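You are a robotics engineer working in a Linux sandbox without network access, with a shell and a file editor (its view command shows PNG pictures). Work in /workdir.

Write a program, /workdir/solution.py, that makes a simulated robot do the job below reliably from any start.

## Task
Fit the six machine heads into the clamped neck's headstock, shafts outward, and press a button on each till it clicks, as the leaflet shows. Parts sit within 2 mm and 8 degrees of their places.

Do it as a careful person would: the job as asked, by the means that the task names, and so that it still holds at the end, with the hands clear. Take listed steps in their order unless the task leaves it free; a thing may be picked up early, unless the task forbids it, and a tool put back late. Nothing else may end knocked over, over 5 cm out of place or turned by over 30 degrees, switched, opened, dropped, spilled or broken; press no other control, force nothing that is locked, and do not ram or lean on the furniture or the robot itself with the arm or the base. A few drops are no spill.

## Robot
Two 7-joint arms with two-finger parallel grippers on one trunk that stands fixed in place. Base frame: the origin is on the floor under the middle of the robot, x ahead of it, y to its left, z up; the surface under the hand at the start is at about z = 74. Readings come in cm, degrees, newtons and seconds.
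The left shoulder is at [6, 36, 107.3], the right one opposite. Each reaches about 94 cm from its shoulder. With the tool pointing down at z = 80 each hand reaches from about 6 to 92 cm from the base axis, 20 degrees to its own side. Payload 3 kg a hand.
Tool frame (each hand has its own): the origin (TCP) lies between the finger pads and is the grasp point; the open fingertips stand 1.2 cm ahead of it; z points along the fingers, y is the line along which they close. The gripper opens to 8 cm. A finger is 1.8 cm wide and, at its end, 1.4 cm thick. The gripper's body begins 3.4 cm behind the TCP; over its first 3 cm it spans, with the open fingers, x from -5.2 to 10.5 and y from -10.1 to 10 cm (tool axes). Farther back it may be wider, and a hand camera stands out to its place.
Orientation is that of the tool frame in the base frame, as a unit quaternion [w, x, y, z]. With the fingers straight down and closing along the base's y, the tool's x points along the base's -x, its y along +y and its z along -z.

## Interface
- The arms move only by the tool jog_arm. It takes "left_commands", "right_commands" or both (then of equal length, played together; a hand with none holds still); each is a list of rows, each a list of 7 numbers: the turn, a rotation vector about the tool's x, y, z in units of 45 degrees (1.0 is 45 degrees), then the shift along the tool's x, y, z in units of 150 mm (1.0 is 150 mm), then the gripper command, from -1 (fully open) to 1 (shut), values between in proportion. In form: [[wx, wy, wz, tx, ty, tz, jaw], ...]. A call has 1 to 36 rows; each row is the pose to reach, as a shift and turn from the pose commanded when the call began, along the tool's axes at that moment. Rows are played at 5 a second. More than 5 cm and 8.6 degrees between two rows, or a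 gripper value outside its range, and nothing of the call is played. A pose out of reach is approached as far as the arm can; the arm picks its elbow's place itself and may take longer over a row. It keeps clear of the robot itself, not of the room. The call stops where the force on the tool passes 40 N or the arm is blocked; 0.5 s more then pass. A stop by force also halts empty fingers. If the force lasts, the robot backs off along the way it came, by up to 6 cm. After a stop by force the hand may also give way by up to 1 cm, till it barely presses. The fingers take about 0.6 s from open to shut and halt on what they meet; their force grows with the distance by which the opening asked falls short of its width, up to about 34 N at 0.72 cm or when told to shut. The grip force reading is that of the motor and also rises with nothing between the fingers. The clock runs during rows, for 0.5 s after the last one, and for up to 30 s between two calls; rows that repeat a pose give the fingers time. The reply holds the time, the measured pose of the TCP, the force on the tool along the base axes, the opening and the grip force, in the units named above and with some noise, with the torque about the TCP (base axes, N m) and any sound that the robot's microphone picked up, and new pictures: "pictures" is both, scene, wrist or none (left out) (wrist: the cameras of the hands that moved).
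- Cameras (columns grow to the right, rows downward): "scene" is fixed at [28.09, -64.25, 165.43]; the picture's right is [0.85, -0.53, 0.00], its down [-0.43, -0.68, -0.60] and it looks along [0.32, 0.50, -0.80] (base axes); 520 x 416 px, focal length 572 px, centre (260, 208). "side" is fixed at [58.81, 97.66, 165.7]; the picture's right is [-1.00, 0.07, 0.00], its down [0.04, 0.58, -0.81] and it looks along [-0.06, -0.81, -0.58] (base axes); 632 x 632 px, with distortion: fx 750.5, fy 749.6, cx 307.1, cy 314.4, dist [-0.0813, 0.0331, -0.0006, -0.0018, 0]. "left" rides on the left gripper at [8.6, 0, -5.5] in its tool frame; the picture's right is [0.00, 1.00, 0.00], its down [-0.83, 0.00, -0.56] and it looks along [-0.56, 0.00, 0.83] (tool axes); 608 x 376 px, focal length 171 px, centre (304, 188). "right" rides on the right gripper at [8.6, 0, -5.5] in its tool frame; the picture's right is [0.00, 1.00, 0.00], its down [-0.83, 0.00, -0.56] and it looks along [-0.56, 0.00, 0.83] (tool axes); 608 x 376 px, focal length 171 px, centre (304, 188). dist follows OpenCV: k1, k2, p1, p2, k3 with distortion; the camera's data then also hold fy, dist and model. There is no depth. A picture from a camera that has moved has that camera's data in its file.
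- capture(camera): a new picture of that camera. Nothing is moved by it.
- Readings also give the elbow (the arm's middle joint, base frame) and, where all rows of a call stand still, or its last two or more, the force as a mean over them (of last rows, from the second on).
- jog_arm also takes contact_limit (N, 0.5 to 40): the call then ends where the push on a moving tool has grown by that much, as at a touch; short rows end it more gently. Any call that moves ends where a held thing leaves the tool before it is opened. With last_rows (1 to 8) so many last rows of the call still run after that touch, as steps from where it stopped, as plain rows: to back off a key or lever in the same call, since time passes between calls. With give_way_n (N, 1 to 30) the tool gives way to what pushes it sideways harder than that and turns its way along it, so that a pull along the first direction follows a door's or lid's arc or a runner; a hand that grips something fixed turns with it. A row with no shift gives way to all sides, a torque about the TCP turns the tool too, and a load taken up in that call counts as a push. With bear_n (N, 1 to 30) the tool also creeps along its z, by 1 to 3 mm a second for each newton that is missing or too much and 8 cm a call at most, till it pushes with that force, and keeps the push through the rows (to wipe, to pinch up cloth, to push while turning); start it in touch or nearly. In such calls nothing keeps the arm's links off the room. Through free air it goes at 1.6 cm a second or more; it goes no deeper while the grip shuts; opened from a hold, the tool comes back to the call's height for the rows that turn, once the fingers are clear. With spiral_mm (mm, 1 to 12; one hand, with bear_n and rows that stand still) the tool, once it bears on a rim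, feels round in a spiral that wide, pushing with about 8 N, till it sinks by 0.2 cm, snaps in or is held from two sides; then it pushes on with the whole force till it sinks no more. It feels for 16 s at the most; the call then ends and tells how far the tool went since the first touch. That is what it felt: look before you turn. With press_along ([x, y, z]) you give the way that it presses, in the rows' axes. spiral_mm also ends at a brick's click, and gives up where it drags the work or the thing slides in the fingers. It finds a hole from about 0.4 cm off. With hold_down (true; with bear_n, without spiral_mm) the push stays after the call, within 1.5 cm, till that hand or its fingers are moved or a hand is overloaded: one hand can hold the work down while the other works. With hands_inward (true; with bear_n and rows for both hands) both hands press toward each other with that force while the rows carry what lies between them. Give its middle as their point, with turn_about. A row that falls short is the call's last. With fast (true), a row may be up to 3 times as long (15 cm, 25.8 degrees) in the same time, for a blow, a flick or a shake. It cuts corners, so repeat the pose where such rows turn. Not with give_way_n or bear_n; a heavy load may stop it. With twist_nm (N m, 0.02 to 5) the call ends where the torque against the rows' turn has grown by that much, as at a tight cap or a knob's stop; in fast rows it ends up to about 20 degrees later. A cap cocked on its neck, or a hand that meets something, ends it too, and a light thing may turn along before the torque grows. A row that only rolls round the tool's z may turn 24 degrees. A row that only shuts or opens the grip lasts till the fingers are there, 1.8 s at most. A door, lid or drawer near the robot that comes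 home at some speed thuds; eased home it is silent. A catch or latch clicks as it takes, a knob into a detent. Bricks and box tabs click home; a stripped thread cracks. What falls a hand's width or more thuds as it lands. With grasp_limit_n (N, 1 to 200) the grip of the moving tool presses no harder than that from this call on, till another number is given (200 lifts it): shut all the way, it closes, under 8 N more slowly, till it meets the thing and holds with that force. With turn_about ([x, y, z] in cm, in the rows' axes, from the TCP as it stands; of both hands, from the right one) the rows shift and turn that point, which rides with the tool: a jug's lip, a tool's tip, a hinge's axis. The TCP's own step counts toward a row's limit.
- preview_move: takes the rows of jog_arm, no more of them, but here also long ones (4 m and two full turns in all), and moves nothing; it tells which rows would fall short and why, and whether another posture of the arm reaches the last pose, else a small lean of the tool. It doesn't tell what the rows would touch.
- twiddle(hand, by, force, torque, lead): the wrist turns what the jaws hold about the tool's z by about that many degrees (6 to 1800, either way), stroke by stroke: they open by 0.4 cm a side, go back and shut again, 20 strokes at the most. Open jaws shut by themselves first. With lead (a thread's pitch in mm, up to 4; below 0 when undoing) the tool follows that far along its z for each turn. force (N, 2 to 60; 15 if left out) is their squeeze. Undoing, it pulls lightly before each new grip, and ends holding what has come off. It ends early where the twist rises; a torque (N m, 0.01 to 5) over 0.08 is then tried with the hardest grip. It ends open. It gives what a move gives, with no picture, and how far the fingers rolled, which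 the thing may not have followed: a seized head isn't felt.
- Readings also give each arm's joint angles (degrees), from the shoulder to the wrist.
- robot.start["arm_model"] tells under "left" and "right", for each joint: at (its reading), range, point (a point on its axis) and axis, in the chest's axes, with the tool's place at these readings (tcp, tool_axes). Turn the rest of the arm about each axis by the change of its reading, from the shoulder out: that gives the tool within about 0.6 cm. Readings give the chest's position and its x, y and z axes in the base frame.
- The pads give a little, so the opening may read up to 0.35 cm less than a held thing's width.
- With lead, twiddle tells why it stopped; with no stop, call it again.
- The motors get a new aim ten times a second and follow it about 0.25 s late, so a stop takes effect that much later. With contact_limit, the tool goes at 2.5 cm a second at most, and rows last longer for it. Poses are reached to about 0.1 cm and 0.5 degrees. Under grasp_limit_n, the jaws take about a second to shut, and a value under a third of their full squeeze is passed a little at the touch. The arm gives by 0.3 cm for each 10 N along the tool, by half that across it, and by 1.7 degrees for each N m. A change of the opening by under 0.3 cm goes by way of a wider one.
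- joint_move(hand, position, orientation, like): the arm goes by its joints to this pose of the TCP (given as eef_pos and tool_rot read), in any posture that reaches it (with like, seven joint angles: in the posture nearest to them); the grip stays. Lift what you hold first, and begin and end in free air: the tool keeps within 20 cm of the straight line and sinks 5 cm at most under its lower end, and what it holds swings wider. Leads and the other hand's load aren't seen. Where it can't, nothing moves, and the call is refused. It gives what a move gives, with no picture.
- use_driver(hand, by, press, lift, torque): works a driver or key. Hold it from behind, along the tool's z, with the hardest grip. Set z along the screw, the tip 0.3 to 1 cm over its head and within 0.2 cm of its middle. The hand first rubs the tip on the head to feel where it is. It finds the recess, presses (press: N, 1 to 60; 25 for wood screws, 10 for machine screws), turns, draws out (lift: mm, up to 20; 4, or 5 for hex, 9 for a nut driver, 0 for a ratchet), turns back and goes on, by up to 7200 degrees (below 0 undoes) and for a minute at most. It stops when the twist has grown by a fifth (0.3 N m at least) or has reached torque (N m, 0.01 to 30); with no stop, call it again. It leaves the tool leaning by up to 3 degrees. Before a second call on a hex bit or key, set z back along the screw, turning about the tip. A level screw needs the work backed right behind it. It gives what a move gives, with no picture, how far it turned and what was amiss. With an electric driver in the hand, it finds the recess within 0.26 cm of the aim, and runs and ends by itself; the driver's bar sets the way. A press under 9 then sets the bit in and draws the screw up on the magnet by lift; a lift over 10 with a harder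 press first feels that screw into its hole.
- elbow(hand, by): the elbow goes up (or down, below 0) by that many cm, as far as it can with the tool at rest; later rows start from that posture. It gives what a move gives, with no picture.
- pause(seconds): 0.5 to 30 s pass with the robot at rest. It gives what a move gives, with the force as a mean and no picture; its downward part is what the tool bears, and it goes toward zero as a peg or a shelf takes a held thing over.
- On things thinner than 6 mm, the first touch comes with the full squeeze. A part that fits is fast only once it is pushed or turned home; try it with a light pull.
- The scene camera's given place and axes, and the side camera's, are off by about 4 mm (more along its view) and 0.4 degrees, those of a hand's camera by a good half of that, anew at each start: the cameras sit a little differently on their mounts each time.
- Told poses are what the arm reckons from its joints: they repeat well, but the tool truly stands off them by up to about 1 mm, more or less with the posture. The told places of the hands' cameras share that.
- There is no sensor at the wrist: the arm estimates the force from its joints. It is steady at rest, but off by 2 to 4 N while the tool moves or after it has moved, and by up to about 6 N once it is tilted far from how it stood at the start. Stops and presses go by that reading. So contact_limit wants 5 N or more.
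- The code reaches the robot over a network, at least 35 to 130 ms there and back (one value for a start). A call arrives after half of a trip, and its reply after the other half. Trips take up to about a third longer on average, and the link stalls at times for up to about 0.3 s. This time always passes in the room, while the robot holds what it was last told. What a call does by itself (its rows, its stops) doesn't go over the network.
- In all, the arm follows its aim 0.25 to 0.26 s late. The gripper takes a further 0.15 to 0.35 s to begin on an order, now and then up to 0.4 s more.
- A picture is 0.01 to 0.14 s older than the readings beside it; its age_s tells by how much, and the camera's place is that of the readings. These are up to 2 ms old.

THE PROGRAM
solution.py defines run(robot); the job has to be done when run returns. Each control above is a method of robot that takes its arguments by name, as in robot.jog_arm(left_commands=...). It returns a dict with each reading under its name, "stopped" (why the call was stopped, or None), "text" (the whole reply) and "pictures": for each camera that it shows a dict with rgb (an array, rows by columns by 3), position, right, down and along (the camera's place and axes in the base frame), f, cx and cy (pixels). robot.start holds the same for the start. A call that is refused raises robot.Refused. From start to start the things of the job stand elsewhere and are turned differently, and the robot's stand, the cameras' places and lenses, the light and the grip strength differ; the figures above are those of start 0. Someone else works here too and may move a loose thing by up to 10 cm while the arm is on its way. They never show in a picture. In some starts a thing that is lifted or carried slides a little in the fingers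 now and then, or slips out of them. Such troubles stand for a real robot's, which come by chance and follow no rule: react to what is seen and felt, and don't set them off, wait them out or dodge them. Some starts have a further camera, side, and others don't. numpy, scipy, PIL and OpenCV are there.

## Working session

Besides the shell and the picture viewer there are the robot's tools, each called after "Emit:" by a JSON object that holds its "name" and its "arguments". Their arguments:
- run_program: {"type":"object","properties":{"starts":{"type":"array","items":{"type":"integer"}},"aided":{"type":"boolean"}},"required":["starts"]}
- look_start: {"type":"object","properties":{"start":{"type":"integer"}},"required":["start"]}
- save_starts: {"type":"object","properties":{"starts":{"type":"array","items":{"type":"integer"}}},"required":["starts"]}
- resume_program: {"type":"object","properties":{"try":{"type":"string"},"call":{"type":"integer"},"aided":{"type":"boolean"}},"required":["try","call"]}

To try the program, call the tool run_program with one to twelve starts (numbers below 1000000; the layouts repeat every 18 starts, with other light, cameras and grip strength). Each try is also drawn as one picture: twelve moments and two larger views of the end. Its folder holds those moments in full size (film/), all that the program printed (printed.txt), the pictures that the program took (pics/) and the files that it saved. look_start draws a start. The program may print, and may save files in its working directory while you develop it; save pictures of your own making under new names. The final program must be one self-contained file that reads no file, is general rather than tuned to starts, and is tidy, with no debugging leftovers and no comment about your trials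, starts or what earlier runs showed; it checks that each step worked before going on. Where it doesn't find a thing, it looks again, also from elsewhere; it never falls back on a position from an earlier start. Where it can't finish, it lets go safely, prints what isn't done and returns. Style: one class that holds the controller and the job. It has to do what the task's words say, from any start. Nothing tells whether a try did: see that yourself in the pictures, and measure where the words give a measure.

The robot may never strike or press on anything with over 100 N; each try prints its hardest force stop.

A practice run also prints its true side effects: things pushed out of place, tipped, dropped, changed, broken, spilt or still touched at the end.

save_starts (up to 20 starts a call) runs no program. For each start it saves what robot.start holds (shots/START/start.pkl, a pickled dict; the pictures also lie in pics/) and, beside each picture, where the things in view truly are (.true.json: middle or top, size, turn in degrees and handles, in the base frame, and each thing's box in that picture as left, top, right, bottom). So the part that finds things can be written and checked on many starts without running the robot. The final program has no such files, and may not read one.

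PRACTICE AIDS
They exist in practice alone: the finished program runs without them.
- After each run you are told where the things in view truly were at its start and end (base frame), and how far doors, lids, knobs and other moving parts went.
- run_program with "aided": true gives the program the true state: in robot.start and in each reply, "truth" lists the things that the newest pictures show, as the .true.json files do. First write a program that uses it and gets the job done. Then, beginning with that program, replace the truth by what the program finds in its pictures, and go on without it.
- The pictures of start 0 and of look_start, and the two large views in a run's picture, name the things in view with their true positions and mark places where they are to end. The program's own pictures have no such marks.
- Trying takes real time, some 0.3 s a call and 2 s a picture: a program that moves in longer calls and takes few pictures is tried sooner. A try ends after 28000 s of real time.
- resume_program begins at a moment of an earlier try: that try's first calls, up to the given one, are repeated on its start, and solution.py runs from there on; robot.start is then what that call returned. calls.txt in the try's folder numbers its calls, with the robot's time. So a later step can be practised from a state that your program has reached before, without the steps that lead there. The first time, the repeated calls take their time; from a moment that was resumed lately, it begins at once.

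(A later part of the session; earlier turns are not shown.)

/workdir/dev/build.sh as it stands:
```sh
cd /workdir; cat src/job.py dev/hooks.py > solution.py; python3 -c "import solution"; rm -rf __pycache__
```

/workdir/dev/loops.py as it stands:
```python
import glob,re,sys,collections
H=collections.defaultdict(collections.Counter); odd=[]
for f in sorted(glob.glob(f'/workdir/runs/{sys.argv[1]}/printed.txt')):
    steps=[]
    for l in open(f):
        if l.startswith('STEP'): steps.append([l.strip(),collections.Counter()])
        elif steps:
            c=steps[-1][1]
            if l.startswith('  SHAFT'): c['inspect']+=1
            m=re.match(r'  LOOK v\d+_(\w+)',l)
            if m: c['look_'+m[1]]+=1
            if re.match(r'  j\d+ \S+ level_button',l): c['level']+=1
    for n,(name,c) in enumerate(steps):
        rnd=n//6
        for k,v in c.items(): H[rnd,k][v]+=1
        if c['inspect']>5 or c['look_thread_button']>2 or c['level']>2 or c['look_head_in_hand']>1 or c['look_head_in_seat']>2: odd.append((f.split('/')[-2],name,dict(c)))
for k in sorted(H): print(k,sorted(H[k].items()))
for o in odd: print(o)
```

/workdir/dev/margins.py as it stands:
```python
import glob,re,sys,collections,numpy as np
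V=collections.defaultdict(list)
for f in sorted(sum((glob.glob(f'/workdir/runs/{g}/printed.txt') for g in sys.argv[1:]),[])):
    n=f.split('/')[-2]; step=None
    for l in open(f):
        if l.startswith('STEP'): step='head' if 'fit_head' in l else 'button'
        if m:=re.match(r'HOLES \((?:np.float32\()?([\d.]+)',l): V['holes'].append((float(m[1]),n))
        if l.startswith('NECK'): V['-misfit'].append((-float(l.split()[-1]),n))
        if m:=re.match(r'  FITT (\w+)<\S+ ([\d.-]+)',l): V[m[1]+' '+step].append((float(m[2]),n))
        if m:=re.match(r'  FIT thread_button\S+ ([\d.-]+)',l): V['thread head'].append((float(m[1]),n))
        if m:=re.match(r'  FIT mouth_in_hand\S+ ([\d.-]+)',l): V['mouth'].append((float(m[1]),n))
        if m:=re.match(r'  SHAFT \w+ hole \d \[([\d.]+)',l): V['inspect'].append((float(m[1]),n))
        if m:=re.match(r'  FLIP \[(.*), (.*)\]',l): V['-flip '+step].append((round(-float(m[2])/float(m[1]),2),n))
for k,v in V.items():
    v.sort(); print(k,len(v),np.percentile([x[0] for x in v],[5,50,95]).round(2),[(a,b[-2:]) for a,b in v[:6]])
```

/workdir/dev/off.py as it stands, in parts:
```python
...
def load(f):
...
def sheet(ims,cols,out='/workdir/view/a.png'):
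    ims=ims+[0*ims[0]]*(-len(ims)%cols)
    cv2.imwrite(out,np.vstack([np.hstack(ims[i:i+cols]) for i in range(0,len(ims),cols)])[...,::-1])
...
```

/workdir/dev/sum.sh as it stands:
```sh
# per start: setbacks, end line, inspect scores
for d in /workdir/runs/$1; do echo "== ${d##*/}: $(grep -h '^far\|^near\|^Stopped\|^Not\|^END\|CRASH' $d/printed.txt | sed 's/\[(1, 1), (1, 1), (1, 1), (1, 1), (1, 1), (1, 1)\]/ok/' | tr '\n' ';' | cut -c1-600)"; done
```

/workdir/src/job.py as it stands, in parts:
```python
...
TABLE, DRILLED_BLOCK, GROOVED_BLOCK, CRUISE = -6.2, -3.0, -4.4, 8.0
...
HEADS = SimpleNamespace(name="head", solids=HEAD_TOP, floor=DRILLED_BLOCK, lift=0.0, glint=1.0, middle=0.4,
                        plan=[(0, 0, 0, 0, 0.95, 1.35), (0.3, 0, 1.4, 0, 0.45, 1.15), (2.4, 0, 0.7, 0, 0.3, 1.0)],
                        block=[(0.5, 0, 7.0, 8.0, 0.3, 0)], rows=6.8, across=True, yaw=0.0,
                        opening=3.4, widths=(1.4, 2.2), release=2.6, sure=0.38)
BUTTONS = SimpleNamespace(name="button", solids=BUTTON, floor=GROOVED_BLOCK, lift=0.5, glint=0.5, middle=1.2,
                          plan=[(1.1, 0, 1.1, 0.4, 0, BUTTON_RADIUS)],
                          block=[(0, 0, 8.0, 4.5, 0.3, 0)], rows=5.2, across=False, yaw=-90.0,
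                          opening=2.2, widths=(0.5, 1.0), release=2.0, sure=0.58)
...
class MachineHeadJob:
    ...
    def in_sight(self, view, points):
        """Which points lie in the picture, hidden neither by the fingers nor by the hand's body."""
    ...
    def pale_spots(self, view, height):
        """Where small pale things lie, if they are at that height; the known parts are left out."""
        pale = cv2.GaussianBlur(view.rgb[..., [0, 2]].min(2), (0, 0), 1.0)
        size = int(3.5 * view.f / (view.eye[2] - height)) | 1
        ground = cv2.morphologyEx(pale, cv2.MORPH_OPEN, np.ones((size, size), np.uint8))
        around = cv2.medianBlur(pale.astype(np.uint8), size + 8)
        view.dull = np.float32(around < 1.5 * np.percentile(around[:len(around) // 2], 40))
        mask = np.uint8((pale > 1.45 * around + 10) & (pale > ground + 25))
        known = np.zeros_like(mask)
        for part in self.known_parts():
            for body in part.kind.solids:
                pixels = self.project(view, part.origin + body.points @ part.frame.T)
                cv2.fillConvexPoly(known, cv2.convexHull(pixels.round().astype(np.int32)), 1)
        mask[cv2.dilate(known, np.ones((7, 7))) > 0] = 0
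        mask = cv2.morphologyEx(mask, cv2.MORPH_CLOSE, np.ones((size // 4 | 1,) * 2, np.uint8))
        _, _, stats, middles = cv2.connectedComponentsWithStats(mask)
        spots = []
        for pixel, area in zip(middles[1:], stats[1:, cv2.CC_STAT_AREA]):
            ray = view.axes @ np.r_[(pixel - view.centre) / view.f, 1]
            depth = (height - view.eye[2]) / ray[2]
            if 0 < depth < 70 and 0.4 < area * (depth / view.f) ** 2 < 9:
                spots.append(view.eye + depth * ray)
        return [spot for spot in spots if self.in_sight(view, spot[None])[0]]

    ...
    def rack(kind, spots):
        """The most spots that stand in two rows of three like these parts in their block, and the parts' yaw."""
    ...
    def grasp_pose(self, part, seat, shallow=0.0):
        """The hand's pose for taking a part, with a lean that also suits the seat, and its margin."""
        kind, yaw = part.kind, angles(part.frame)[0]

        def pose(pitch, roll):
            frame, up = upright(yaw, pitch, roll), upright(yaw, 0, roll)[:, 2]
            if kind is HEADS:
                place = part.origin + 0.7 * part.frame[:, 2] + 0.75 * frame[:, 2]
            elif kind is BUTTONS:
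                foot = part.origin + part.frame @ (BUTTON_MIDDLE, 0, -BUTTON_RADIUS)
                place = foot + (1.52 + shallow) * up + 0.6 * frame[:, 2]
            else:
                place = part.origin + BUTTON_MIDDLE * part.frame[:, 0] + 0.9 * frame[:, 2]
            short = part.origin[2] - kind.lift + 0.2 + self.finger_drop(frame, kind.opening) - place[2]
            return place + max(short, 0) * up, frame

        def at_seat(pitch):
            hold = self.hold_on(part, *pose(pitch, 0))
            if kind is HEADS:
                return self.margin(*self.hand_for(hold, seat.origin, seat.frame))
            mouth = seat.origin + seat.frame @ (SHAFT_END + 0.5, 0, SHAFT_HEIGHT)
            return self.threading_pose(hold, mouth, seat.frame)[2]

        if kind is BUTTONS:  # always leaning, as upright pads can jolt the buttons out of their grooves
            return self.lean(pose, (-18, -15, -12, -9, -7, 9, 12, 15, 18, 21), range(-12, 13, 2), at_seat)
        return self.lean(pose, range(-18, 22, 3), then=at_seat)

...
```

```bash
cd /workdir && sh dev/sum.sh '044_*'; python3 dev/margins.py '044_*'; grep -h HOLES runs/044_*/printed.txt; grep -c NECK runs/044_*/printed.txt; python3 dev/loops.py '044_*' | tail -20
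```

```text
== 044_start1020: END ok t 561.1 cpu 23;
== 044_start1025: END ok t 527.3 cpu 22;
== 044_start1040: END ok t 542.5 cpu 22;
== 044_start1054: END ok t 594.1 cpu 21;
== 044_start1070: END ok t 585.9 cpu 22;
== 044_start1087: far hole 3: the part slipped out of the fingers;END ok t 641.1 cpu 31;
== 044_start1088: END ok t 535.6 cpu 22;
== 044_start52: END ok t 741.4 cpu 33;
holes 8 [0.69 0.71 0.71] [(0.6800371, '88'), (0.706495, '52'), (0.706507, '20'), (0.70666313, '54'), (0.70677185, '40'), (0.7068541, '70')]
-misfit 8 [-0.27 -0.15 -0.1 ] [(-0.29, '88'), (-0.22, '20'), (-0.18, '70'), (-0.16, '25'), (-0.13, '54'), (-0.12, '52')]
-flip head 48 [-0.66 -0.61 -0.52] [(-0.68, '54'), (-0.66, '54'), (-0.66, '88'), (-0.65, '20'), (-0.65, '20'), (-0.65, '40')]
close_look head 48 [0.59 0.62 0.65] [(0.58, '25'), (0.59, '20'), (0.59, '25'), (0.59, '88'), (0.59, '88'), (0.6, '20')]
head_in_hand head 48 [0.36 0.48 0.55] [(0.32, '52'), (0.34, '52'), (0.35, '20'), (0.37, '52'), (0.39, '88'), (0.39, '88')]
head_in_seat head 57 [0.58 0.63 0.69] [(0.57, '88'), (0.58, '88'), (0.58, '88'), (0.58, '88'), (0.59, '20'), (0.59, '54')]
-flip button 48 [-0.99 -0.92 -0.83] [(-1.04, '88'), (-1.0, '88'), (-0.99, '88'), (-0.98, '25'), (-0.98, '25'), (-0.98, '88')]
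close_look button 50 [0.66 0.75 0.81] [(0.62, '20'), (0.65, '20'), (0.66, '70'), (0.67, '70'), (0.67, '70'), (0.67, '88')]
thread head 51 [0.66 0.71 0.75] [(0.65, '20'), (0.66, '20'), (0.66, '88'), (0.66, '52'), (0.66, '52'), (0.67, '20')]
mouth 51 [0.34 0.52 0.68] [(0.3, '88'), (0.32, '40'), (0.34, '25'), (0.35, '88'), (0.39, '87'), (0.4, '40')]
inspect 156 [0.69 0.72 0.77] [(0.6, '20'), (0.63, '20'), (0.64, '20'), (0.66, '20'), (0.68, '20'), (0.68, '20')]
HOLES (np.float32(0.706507), array([65.87, -6.73, 80.2 ]), np.float64(0.0))
HOLES (np.float32(0.7069766), array([ 60.67, -11.86,  80.2 ]), np.float64(0.0))
HOLES (np.float32(0.70677185), array([65.66, -7.48, 80.2 ]), np.float64(0.0))
HOLES (np.float32(0.70666313), array([60.94, -6.83, 80.2 ]), np.float64(0.0))
HOLES (np.float32(0.7068541), array([65.31, -2.04, 80.2 ]), np.float64(0.0))
HOLES (np.float32(0.70688915), array([60.75, -7.25, 80.2 ]), np.float64(0.0))
HOLES (np.float32(0.6800371), array([65.65, -2.11, 80.2 ]), np.float64(0.0))
HOLES (np.float32(0.706495), array([60.59, -7.14, 80.2 ]), np.float64(0.0))
runs/044_start1020/printed.txt:1
runs/044_start1025/printed.txt:1
runs/044_start1040/printed.txt:1
runs/044_start1054/printed.txt:1
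runs/044_start1070/printed.txt:1
runs/044_start1087/printed.txt:1
runs/044_start1088/printed.txt:1
runs/044_start52/printed.txt:1
(0, 'look_close_look') [(2, 48)]
(0, 'look_head_in_hand') [(1, 48)]
(0, 'look_head_in_seat') [(1, 40), (2, 7), (3, 1)]
(0, 'look_sightings') [(10, 1)]
(1, 'inspect') [(2, 39), (3, 9)]
(1, 'level') [(1, 48)]
(1, 'look_close_look') [(2, 46), (4, 2)]
(1, 'look_examine') [(3, 2)]
(1, 'look_inspect_button') [(2, 39), (3, 9)]
(1, 'look_sightings') [(2, 1), (12, 1)]
(1, 'look_thread_button') [(1, 45), (2, 3)]
(2, 'inspect') [(1, 46), (2, 1), (3, 1)]
(2, 'look_inspect_button') [(1, 46), (2, 1), (3, 1)]
('044_start1054', 'STEP fit_head near hole 2 call 88', {'look_close_look': 2, 'look_head_in_hand': 1, 'look_head_in_seat': 3})
```

```bash
cd /workdir && grep -v '^  j\|^      miss\|^      true\|^  FIT\|^  LOOK\|^  FLIP' runs/044_start52/printed.txt | cut -c1-330 | head -70
```

```text
HOLES (np.float32(0.706495), array([60.59, -7.14, 80.2 ]), np.float64(0.0))
NECK [60.7  -7.06 80.19 -0.02] [0.   0.03 0.35] [-0.15  0.02 -0.03] [0.48] 0.12
SIGHT [[62.3, 9.6, 76.3], [62.5, 14.7, 76.7], [63.1, 19.9, 76.3]]
SIGHT [[43.8, 6.1, 77.7], [45.3, 13.6, 78.4], [47.8, 9.1, 78.4], [51.1, 4.7, 77.7], [62.2, 9.8, 76.6], [62.6, 14.7, 76.6], [62.8, 19.8, 76.8]]
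SIGHT [[62.2, 9.7, 76.5], [62.7, 14.8, 76.4], [63.0, 19.9, 76.3], [67.6, 9.3, 76.1], [68.0, 14.3, 76.2], [68.5, 19.7, 76.0]]
SIGHT [[62.5, 9.4, 76.0], [62.5, 14.7, 76.7], [62.9, 19.9, 76.6]]
SIGHT [[40.5, 10.6, 77.0], [45.4, 13.6, 77.9], [47.8, 9.0, 78.1], [62.7, 9.7, 76.2], [62.6, 14.7, 76.6], [63.5, 20.0, 76.0]]
SURVEY head block [48.18  9.12 77.19] 30 [[44.9, 13.4], [47.5, 8.9], [50.7, 4.5]]
SIGHT [[62.4, 9.6, 76.2], [62.6, 14.8, 76.4], [62.9, 19.9, 76.7], [68.0, 14.3, 76.2], [68.7, 19.5, 76.1]]
SIGHT [[62.8, 9.7, 75.7], [62.5, 14.8, 76.7], [62.9, 19.8, 76.7]]
SIGHT [[62.7, 14.9, 76.1], [63.1, 20.1, 76.1], [67.7, 14.3, 76.8], [68.4, 19.6, 76.3]]
SIGHT [[62.3, 9.5, 76.1], [62.5, 14.7, 76.6], [63.0, 20.0, 76.8], [67.6, 14.5, 77.0]]
SIGHT [[39.9, 10.0, 78.3], [43.5, 6.4, 76.2], [62.3, 9.6, 76.5], [62.6, 14.8, 76.5], [63.1, 19.9, 76.3]]
SURVEY button block [65.48 14.6  75.79] -94 [[63.0, 21.1], [62.7, 16.0], [62.4, 10.8], [68.7, 20.7], [68.1, 15.5]]
STEP fit_head far hole 1 call 54
STEP fit_head far hole 2 call 76
STEP fit_head far hole 3 call 92
STEP fit_head near hole 1 call 108
SIGHT []
SIGHT [[43.3, 6.5, 78.7]]
SIGHT []
SIGHT []
SIGHT [[39.8, 10.0, 78.2], [42.8, 5.8, 77.7], [45.3, 1.2, 78.1]]
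SURVEY head block [48.18  9.12 77.19] 30 [[39.5, 9.8], [42.4, 5.5], [44.9, 1.0]]
STEP fit_head near hole 2 call 144
STEP fit_head near hole 3 call 161
STEP fit_button far hole 1 call 180
  SHAFT far hole 1 [0.73] [0.13 0.58] []
  SHAFT far hole 1 [0.73] [0.13 1.21] []
  SHAFT far hole 1 [0.73] [-0.08  1.22] []
STEP fit_button far hole 2 call 216
  SHAFT far hole 2 [0.7] [-0.07 -1.23] []
  SHAFT far hole 2 [0.73] [-0.07  2.02] []
STEP fit_button far hole 3 call 244
  SHAFT far hole 3 [0.71] [-0.05  0.01] []
  SHAFT far hole 3 [0.74] [-0.06  0.59] []
STEP fit_button near hole 1 call 270
  SHAFT near hole 1 [0.71] [-0.03  5.23] []
  SHAFT near hole 1 [0.73] [-0.08 -5.94] []
STEP fit_button near hole 2 call 298
  SHAFT near hole 2 [0.72] [0.16 0.51] []
  SHAFT near hole 2 [0.71] [0.1 0.4] []
  SHAFT near hole 2 [0.71] [0.04 1.02] []
STEP fit_button near hole 3 call 332
SIGHT []
SIGHT []
SIGHT [[67.7, 9.4, 75.9]]
SIGHT []
SIGHT []
SURVEY button block [65.48 14.6  75.79] -94 []
SIGHT [[67.4, 9.2, 76.6]]
EXAMINE button [ 6.69 16.28 -3.62] call 357
  STRAYFIT True 0.78 [ 6.69 17.44 -3.97] [-94.   1.   1.] 
  SEIZED [-94.   0.  -0.] 0.76
  SHAFT near hole 3 [0.69] [-0.14  2.99] []
  SHAFT near hole 3 [0.71] [-0.14  1.89] []
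  SHAFT near hole 3 [0.71] [-0.04  0.93] []
STEP fit_button far hole 1 call 407
  SHAFT far hole 1 [0.75] [-0.08  1.04] []
STEP fit_button far hole 2 call 410
  SHAFT far hole 2 [0.72] [-0.06  3.04] []
STEP fit_button far hole 3 call 412
  SHAFT far hole 3 [0.72] [-0.06  1.2 ] []
STEP fit_button near hole 1 call 414
  SHAFT near hole 1 [0.74] [-0.08 -4.77] []
STEP fit_button near hole 2 call 417
  SHAFT near hole 2 [0.7] [0.27 0.26] []
  SHAFT near hole 2 [0.71] [ 0.06 -0.04] []
STEP fit_button near hole 3 call 427
  SHAFT near hole 3 [0.71] [-0.05 -0.03] []
```

```bash
cd /workdir && ls runs/044_start52/*sightings* | head -12; cat dev/off.py; python3 - <<'EOF'
import pickle, numpy as np, cv2, glob
from types import SimpleNamespace
fs=sorted(glob.glob('/workdir/runs/044_start52/v*_sightings.pkl'))[:4]
ims=[pickle.load(open(f,'rb'))['rgb'] for f in fs]
m=np.vstack([np.hstack(ims[:2]),np.hstack(ims[2:4])])
cv2.imwrite('/tmp/s52.png',m[...,::-1])
EOF
```

```text
runs/044_start52/v007_sightings.pkl
runs/044_start52/v008_sightings.pkl
runs/044_start52/v009_sightings.pkl
runs/044_start52/v010_sightings.pkl
runs/044_start52/v011_sightings.pkl
runs/044_start52/v012_sightings.pkl
runs/044_start52/v013_sightings.pkl
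runs/044_start52/v014_sightings.pkl
runs/044_start52/v015_sightings.pkl
runs/044_start52/v016_sightings.pkl
runs/044_start52/v017_sightings.pkl
runs/044_start52/v018_sightings.pkl
"""offline helpers for the pkl views of dev/hooks.py"""
import sys, pickle, glob, importlib.util
import numpy as np, cv2
sys.path.insert(0,'/workdir/src')
sys.dont_write_bytecode=True
from job import *
np.set_printoptions(precision=2, suppress=True, linewidth=200)
def load(f):
    d=pickle.load(open(f,'rb'))
    J=MachineHeadJob.__new__(MachineHeadJob)
    J.place,J.frame,J.mount,J.centre,J.neck,J.held=d['place'],d['frame'],d['mount'],d['centre_'],d['neck'],d['held']
    J.stock={"head":[],"button":[]}; J.seats=[]; J.overviews=[]; J.blocks={k:part_at(HEADS if k=="head" else BUTTONS,*b) for k,b in d.get("blocks",{}).items()}
    J.known_parts=lambda:[part_at(HEADS if n=="head" else FLAT_BUTTONS if fl else BUTTONS,o,fr) for n,fl,o,fr in d.get("known",[])]
    J.reply={'left_opening':d['opening']}; J.shoulder=np.array([6,36,107.3]); J.opening=d['opening']
    eye,axes=d['told']
    pic=dict(rgb=d['rgb'],f=d['f'],cx=d['centre'][0]+.5,cy=d['centre'][1]+.5,position=eye,right=axes[:,0],down=axes[:,1],along=axes[:,2])
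    J.robot=SimpleNamespace(capture=lambda **k:{'pictures':{'left':pic}})
    v=J.look(); v.truth=d['truth']; v.name=f.split('/')[-2][-8:]+'/'+f.split('/')[-1][:-4]
    if J.centre is not None:
        J.seats=[SimpleNamespace(name=str(k),origin=J.centre+J.neck@h,frame=J.neck@upright(0 if h[0]>0 else 180)) for k,h in enumerate(HOLES)]
    return J,v
def seat_near(J): return min(J.seats,key=lambda s:norm(s.origin+3*s.frame[:,0]-J.place))
def draw(J,v,items,at,half=45,s=4,txt=''):
    c=J.project(v,np.asarray(at,float)).round().astype(int); x0,y0=c-half
    im=cv2.warpAffine(v.rgb,np.array([[s,0,-x0*s+(s-1)/2],[0,s,-y0*s+(s-1)/2]],float),(2*half*s,2*half*s),flags=cv2.INTER_CUBIC).clip(0,255).astype(np.uint8)
    T=lambda uv:((uv-(x0,y0))*s+(s-1)/2).round().astype(np.int32)
    for solids,f,*fl in items:
        for u in T(J.project(v,f.origin+J.outline(v,solids,f.origin,f.frame,fl[0] if fl else 0)[0]@f.frame.T)): cv2.circle(im,tuple(map(int,u)),1,(0,255,255),-1)
    for k,t in enumerate((v.name+'\n'+txt).split('\n')): cv2.putText(im,t,(3,12+13*k),0,.42,(255,255,0),1)
    return im
def sheet(ims,cols,out='/workdir/view/a.png'):
    ims=ims+[0*ims[0]]*(-len(ims)%cols)
    cv2.imwrite(out,np.vstack([np.hstack(ims[i:i+cols]) for i in range(0,len(ims),cols)])[...,::-1])
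def tnear(v,name,p,r=3):
    return [t for t in v.truth or [] if name in t['name'] and norm(np.array(t['centre'])-p)<r]
```

View /tmp/s52.png

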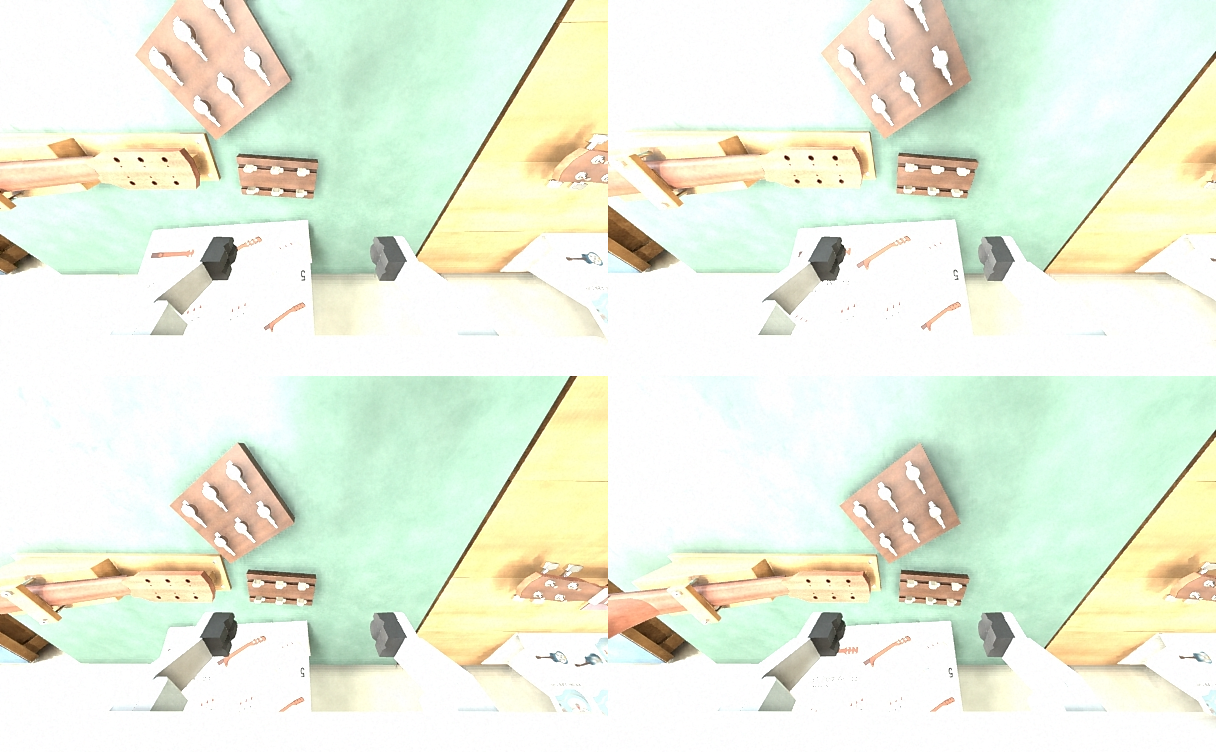

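```bash
cd /workdir/dev && cat > ps.py <<'EOF'
from off import *
import re, collections
def pale_spots(self, view, height, mode):
    pale = cv2.GaussianBlur(view.rgb[..., [0, 2]].min(2), (0, 0), 1.0)
    size = int(3.5 * view.f / (view.eye[2] - height)) | 1
    ground = cv2.morphologyEx(pale, cv2.MORPH_OPEN, np.ones((size, size), np.uint8))
    around = cv2.medianBlur(pale.astype(np.uint8), size + 8)
    if mode == 0: mask = (pale > 1.45 * around + 10) & (pale > ground + 25)
    elif mode == 1: mask = (pale > np.minimum(1.45 * around + 10, 235)) & (pale > ground + 25)
    elif mode == 2: mask = (pale > np.minimum(1.45 * around + 10, 220)) & (pale > ground + 40)
    elif mode == 3: mask = (pale > np.minimum(1.45 * around + 10, 200)) & (pale > ground + 40)
    elif mode == 4: mask = (pale > np.minimum(1.45 * around + 10, 210)) & (pale > 1.25 * ground + 10)
    elif mode == 5: mask = (pale > np.minimum(1.45 * around + 10, 0.5 * around + 120)) & (pale > ground + 25)
    elif mode == 6: mask = (pale > np.minimum(1.45 * around + 10, 0.5 * ground + 130)) & (pale > ground + 25)
    mask = np.uint8(mask)
    mask = cv2.morphologyEx(mask, cv2.MORPH_CLOSE, np.ones((size // 4 | 1,) * 2, np.uint8))
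    _, _, stats, middles = cv2.connectedComponentsWithStats(mask)
    spots = []
    for pixel, area in zip(middles[1:], stats[1:, cv2.CC_STAT_AREA]):
        ray = view.axes @ np.r_[(pixel - view.centre) / view.f, 1]
        depth = (height - view.eye[2]) / ray[2]
        if 0 < depth < 70 and 0.4 < area * (depth / view.f) ** 2 < 9:
            spots.append(view.eye + depth * ray)
    return [spot for spot in spots if self.in_sight(view, spot[None])[0]]
def sight(J, views, mode):
    level = J.centre[2] + GROOVED_BLOCK
    base, found = views[1].eye - views[0].eye, []
    for first, second in product(*(pale_spots(J, view, level, mode) for view in views)):
        parallax = (first - second) @ base / (base @ base)
        if norm(first - second - parallax * base) < 0.9 and parallax > -0.5:
            found.append((first + parallax * views[0].eye) / (1 + parallax))
    return [s for s in found if norm(s - J.centre) < 45 and TABLE - 1 < s[2] - J.centre[2] < 3]
res = collections.defaultdict(list)
dirs = sorted(glob.glob('/workdir/runs/038_*') + glob.glob('/workdir/runs/031_*') + glob.glob('/workdir/runs/044_*'))
for d in dirs:
    fs = sorted(glob.glob(d + '/v*_sightings.pkl'))
    is52 = d.endswith('start52')
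    for k in range(0, 20 if is52 else 4, 2):
        (J, a), (_, b) = load(fs[k]), load(fs[k + 1]); raw = a.rgb, b.rgb
        kind = HEADS if k < (10 if is52 else 2) else BUTTONS
        for g in (1,) if is52 else (0.6, 1, 1.6, 2.3):
            a.rgb, b.rgb = (np.clip(r * g, 0, 255).round() for r in raw)
            for mode in range(7):
                s = sight(J, [a, b], mode)
                sel = [p for p in s if abs(p[2] - J.centre[2] - kind.floor - kind.lift - kind.glint) < 1.3]
                res[('52' if is52 else g, kind.name, mode)].append((len(J.rack(kind, sel)[0]), len(s)))
for k in sorted(res, key=str):
    r = np.array(res[k]); print(k, len(r), 'six', (r[:, 0] == 6).sum(), 'mean', r[:, 0].mean().round(2), 'more', (r[:, 0] > 6).sum(), 'spots', r[:, 1].mean().round(1))
EOF
time python3 ps.py
```

```text
Traceback (most recent call last):
  File "/workdir/dev/ps.py", line 39, in <module>
    (J, a), (_, b) = load(fs[k]), load(fs[k + 1]); raw = a.rgb, b.rgb
                          ~~^^^
IndexError: list index out of range

real	0m42.184s
user	0m42.302s
sys	0m0.690s
```

```bash
cd /workdir/dev && sed -i 's/    for k in range(0, 20 if is52 else 4, 2):/    for k in range(0, min(len(fs), 20 if is52 else 4), 2):/' ps.py && time python3 ps.py
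```

```text
('52', 'button', 0) 9 six 1 mean 4.33 more 0 spots 5.3
('52', 'button', 1) 9 six 9 mean 6.0 more 0 spots 12.9
('52', 'button', 2) 9 six 9 mean 6.0 more 0 spots 12.1
('52', 'button', 3) 9 six 7 mean 5.78 more 0 spots 12.3
('52', 'button', 4) 9 six 8 mean 5.89 more 0 spots 11.2
('52', 'button', 5) 9 six 9 mean 6.0 more 0 spots 14.0
('52', 'button', 6) 9 six 6 mean 5.67 more 0 spots 13.1
('52', 'head', 0) 10 six 1 mean 1.6 more 0 spots 5.5
('52', 'head', 1) 10 six 7 mean 5.1 more 0 spots 11.9
('52', 'head', 2) 10 six 6 mean 5.0 more 0 spots 12.8
('52', 'head', 3) 10 six 5 mean 4.9 more 0 spots 13.7
('52', 'head', 4) 10 six 5 mean 4.6 more 0 spots 12.2
('52', 'head', 5) 10 six 7 mean 5.1 more 0 spots 14.3
('52', 'head', 6) 10 six 6 mean 5.0 more 0 spots 14.5
(0.6, 'button', 0) 30 six 27 mean 5.83 more 0 spots 12.3
(0.6, 'button', 1) 30 six 27 mean 5.83 more 0 spots 12.3
(0.6, 'button', 2) 30 six 28 mean 5.87 more 0 spots 12.0
(0.6, 'button', 3) 30 six 28 mean 5.87 more 0 spots 12.0
(0.6, 'button', 4) 30 six 27 mean 5.83 more 0 spots 12.2
(0.6, 'button', 5) 30 six 27 mean 5.83 more 0 spots 12.3
(0.6, 'button', 6) 30 six 27 mean 5.83 more 0 spots 12.3
(0.6, 'head', 0) 30 six 26 mean 5.8 more 0 spots 13.0
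(0.6, 'head', 1) 30 six 26 mean 5.8 more 0 spots 13.0
(0.6, 'head', 2) 30 six 26 mean 5.8 more 0 spots 12.5
(0.6, 'head', 3) 30 six 26 mean 5.8 more 0 spots 12.5
(0.6, 'head', 4) 30 six 26 mean 5.8 more 0 spots 13.0
(0.6, 'head', 5) 30 six 26 mean 5.8 more 0 spots 13.0
(0.6, 'head', 6) 30 six 26 mean 5.8 more 0 spots 13.0
(1, 'button', 0) 30 six 30 mean 6.0 more 0 spots 13.0
(1, 'button', 1) 30 six 30 mean 6.0 more 0 spots 13.0
(1, 'button', 2) 30 six 30 mean 6.0 more 0 spots 13.0
(1, 'button', 3) 30 six 30 mean 6.0 more 0 spots 13.1
(1, 'button', 4) 30 six 30 mean 6.0 more 0 spots 12.9
(1, 'button', 5) 30 six 30 mean 6.0 more 0 spots 13.0
(1, 'button', 6) 30 six 30 mean 6.0 more 0 spots 13.7
(1, 'head', 0) 30 six 26 mean 5.8 more 0 spots 13.7
(1, 'head', 1) 30 six 26 mean 5.8 more 0 spots 13.7
(1, 'head', 2) 30 six 26 mean 5.8 more 0 spots 13.5
(1, 'head', 3) 30 six 26 mean 5.8 more 0 spots 13.3
(1, 'head', 4) 30 six 26 mean 5.8 more 0 spots 13.5
(1, 'head', 5) 30 six 26 mean 5.8 more 0 spots 13.4
(1, 'head', 6) 30 six 26 mean 5.8 more 0 spots 14.0
(1.6, 'button', 0) 30 six 27 mean 5.8 more 0 spots 12.8
(1.6, 'button', 1) 30 six 28 mean 5.9 more 0 spots 13.1
(1.6, 'button', 2) 30 six 29 mean 5.97 more 0 spots 13.5
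(1.6, 'button', 3) 30 six 30 mean 6.0 more 0 spots 13.4
(1.6, 'button', 4) 30 six 30 mean 6.0 more 0 spots 13.7
(1.6, 'button', 5) 30 six 30 mean 6.0 more 0 spots 13.7
(1.6, 'button', 6) 30 six 30 mean 6.0 more 0 spots 13.4
(1.6, 'head', 0) 30 six 24 mean 5.63 more 0 spots 13.0
(1.6, 'head', 1) 30 six 25 mean 5.77 more 0 spots 13.3
(1.6, 'head', 2) 30 six 25 mean 5.77 more 0 spots 13.5
(1.6, 'head', 3) 30 six 25 mean 5.77 more 0 spots 13.7
(1.6, 'head', 4) 30 six 25 mean 5.77 more 0 spots 13.8
(1.6, 'head', 5) 30 six 25 mean 5.77 more 0 spots 13.8
(1.6, 'head', 6) 30 six 25 mean 5.77 more 0 spots 13.8
(2.3, 'button', 0) 30 six 8 mean 4.27 more 0 spots 7.1
(2.3, 'button', 1) 30 six 21 mean 5.5 more 0 spots 13.5
(2.3, 'button', 2) 30 six 22 mean 5.7 more 0 spots 14.7
(2.3, 'button', 3) 30 six 19 mean 5.53 more 0 spots 14.3
(2.3, 'button', 4) 30 six 25 mean 5.8 more 0 spots 14.8
(2.3, 'button', 5) 30 six 25 mean 5.63 more 0 spots 14.0
(2.3, 'button', 6) 30 six 20 mean 5.37 more 0 spots 13.0
(2.3, 'head', 0) 30 six 5 mean 2.47 more 0 spots 7.1
(2.3, 'head', 1) 30 six 26 mean 5.73 more 0 spots 14.2
(2.3, 'head', 2) 30 six 24 mean 5.6 more 0 spots 14.4
(2.3, 'head', 3) 30 six 23 mean 5.5 more 0 spots 14.3
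(2.3, 'head', 4) 30 six 20 mean 5.33 more 0 spots 14.8
(2.3, 'head', 5) 30 six 25 mean 5.67 more 0 spots 15.1
(2.3, 'head', 6) 30 six 24 mean 5.63 more 0 spots 14.2
real	1m8.701s
user	1m9.387s
sys	0m1.102s
```

```bash
cd /workdir && python3 - <<'EOF'
p='src/job.py'
s=open(p).read()
a='''        view.dull = np.float32(around < 1.5 * np.percentile(around[:len(around) // 2], 40))
        mask = np.uint8((pale > 1.45 * around + 10) & (pale > ground + 25))
'''
b='''        view.dull = np.float32(around < min(1.5 * np.percentile(around[:len(around) // 2], 40), 235))
        mask = np.uint8((pale > np.minimum(1.45 * around + 10, 0.5 * around + 120)) & (pale > ground + 25))
'''
assert a in s
open(p,'w').write(s.replace(a,b))
EOF
awk 'length>120' src/job.py; sh dev/build.sh; cd dev; python3 - <<'EOF'
from off import *
ims=[]
for d in ('044_start52','044_start1054','044_start1025','044_start1070'):
    f=sorted(glob.glob(f'/workdir/runs/{d}/v*_sightings.pkl'))[2]
    J,v=load(f); J.pale_spots(v,J.centre[2]+GROOVED_BLOCK)
    im=v.rgb.copy(); im[v.dull<.5]=im[v.dull<.5]*.6+np.array([100,0,0]); ims.append(im.astype(np.uint8))
sheet(ims,2)
EOF
```

```text
(no output)
```

View /workdir/view/a.png

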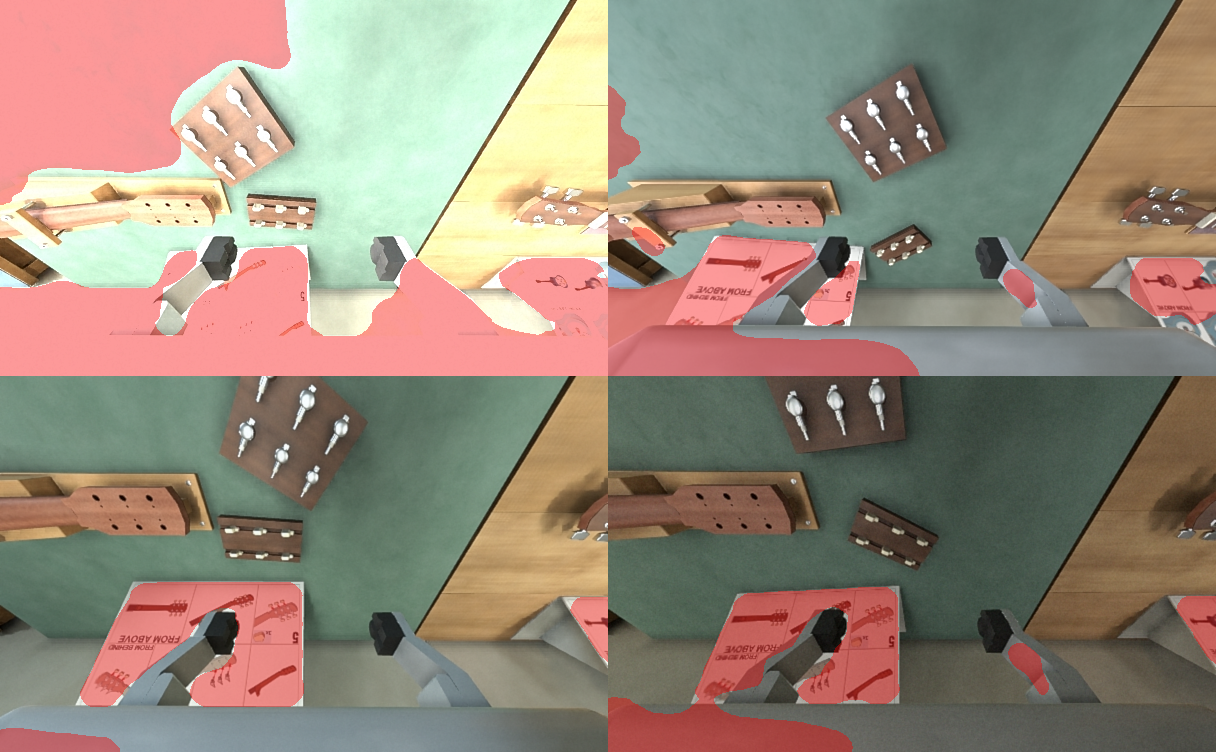

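```bash
cd /workdir && python3 - <<'EOF'
p='src/job.py'
s=open(p).read()
a='        if kind is BUTTONS:  # always leaning, as upright pads can jolt the buttons out of their grooves\n'
b='        if kind is BUTTONS:  # a button is always taken with the hand leaning\n'
assert a in s
open(p,'w').write(s.replace(a,b))
EOF
cp src/job.py solution.py; python3 -B -c "import solution; print('ok')"; grep -n "#" solution.py | grep -v -- '-----'; grep -n "open(\|truth\|pickle\|import " solution.py; python3 -m pyflakes solution.py 2>&1 | head
```

```text
ok
22:DOWN = np.diag([-1.0, 1.0, -1.0])  # tool axes of an upright frame
52:# Heights are counted from the headstock's top face.
56:# A head's origin is where its post leaves the housing.
68:# A button's origin is the mouth of its bore; in an upright frame it stands on its edge.
76:# The hand, in its upright frame: one finger from its pad outward, and the underside of the body.
87:# A plan lists boxes as seen from above: x, y, half length, half width, rounding, height of the top.
91:# The kinds of loose part. lift is the origin's height over the top of its block, which is at floor.
104:FIRM_PUSH = 0.4  # how far the fingers aim past the back of a button that is home
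105:PATIENCE = 7  # setbacks at one seat before it is given up
275:        # Edge maps hold the doubled angle of the gradient in brightness and hue, so either side may be the brighter.
587:        if kind is BUTTONS:  # a button is always taken with the hand leaning
676:        with suppress(Setback):  # after a jolt, too, the opening tells whether the part is held
987:                self.push_button(seat, 0.12, -1.2 * aside)  # the head has play in its hole and swings along
1026:            for step in (self.fit_head, self.fit_button, self.fit_button):  # the last round checks the work
8:import re
9:from contextlib import suppress
10:from itertools import permutations, product
11:from types import SimpleNamespace
13:import cv2
14:import numpy as np
15:from numpy.linalg import norm
16:from scipy.optimize import least_squares
17:from scipy.spatial import ConvexHull
18:from scipy.spatial.transform import Rotation
19:from scipy.stats import qmc
python3.13: No module named pyflakes
```

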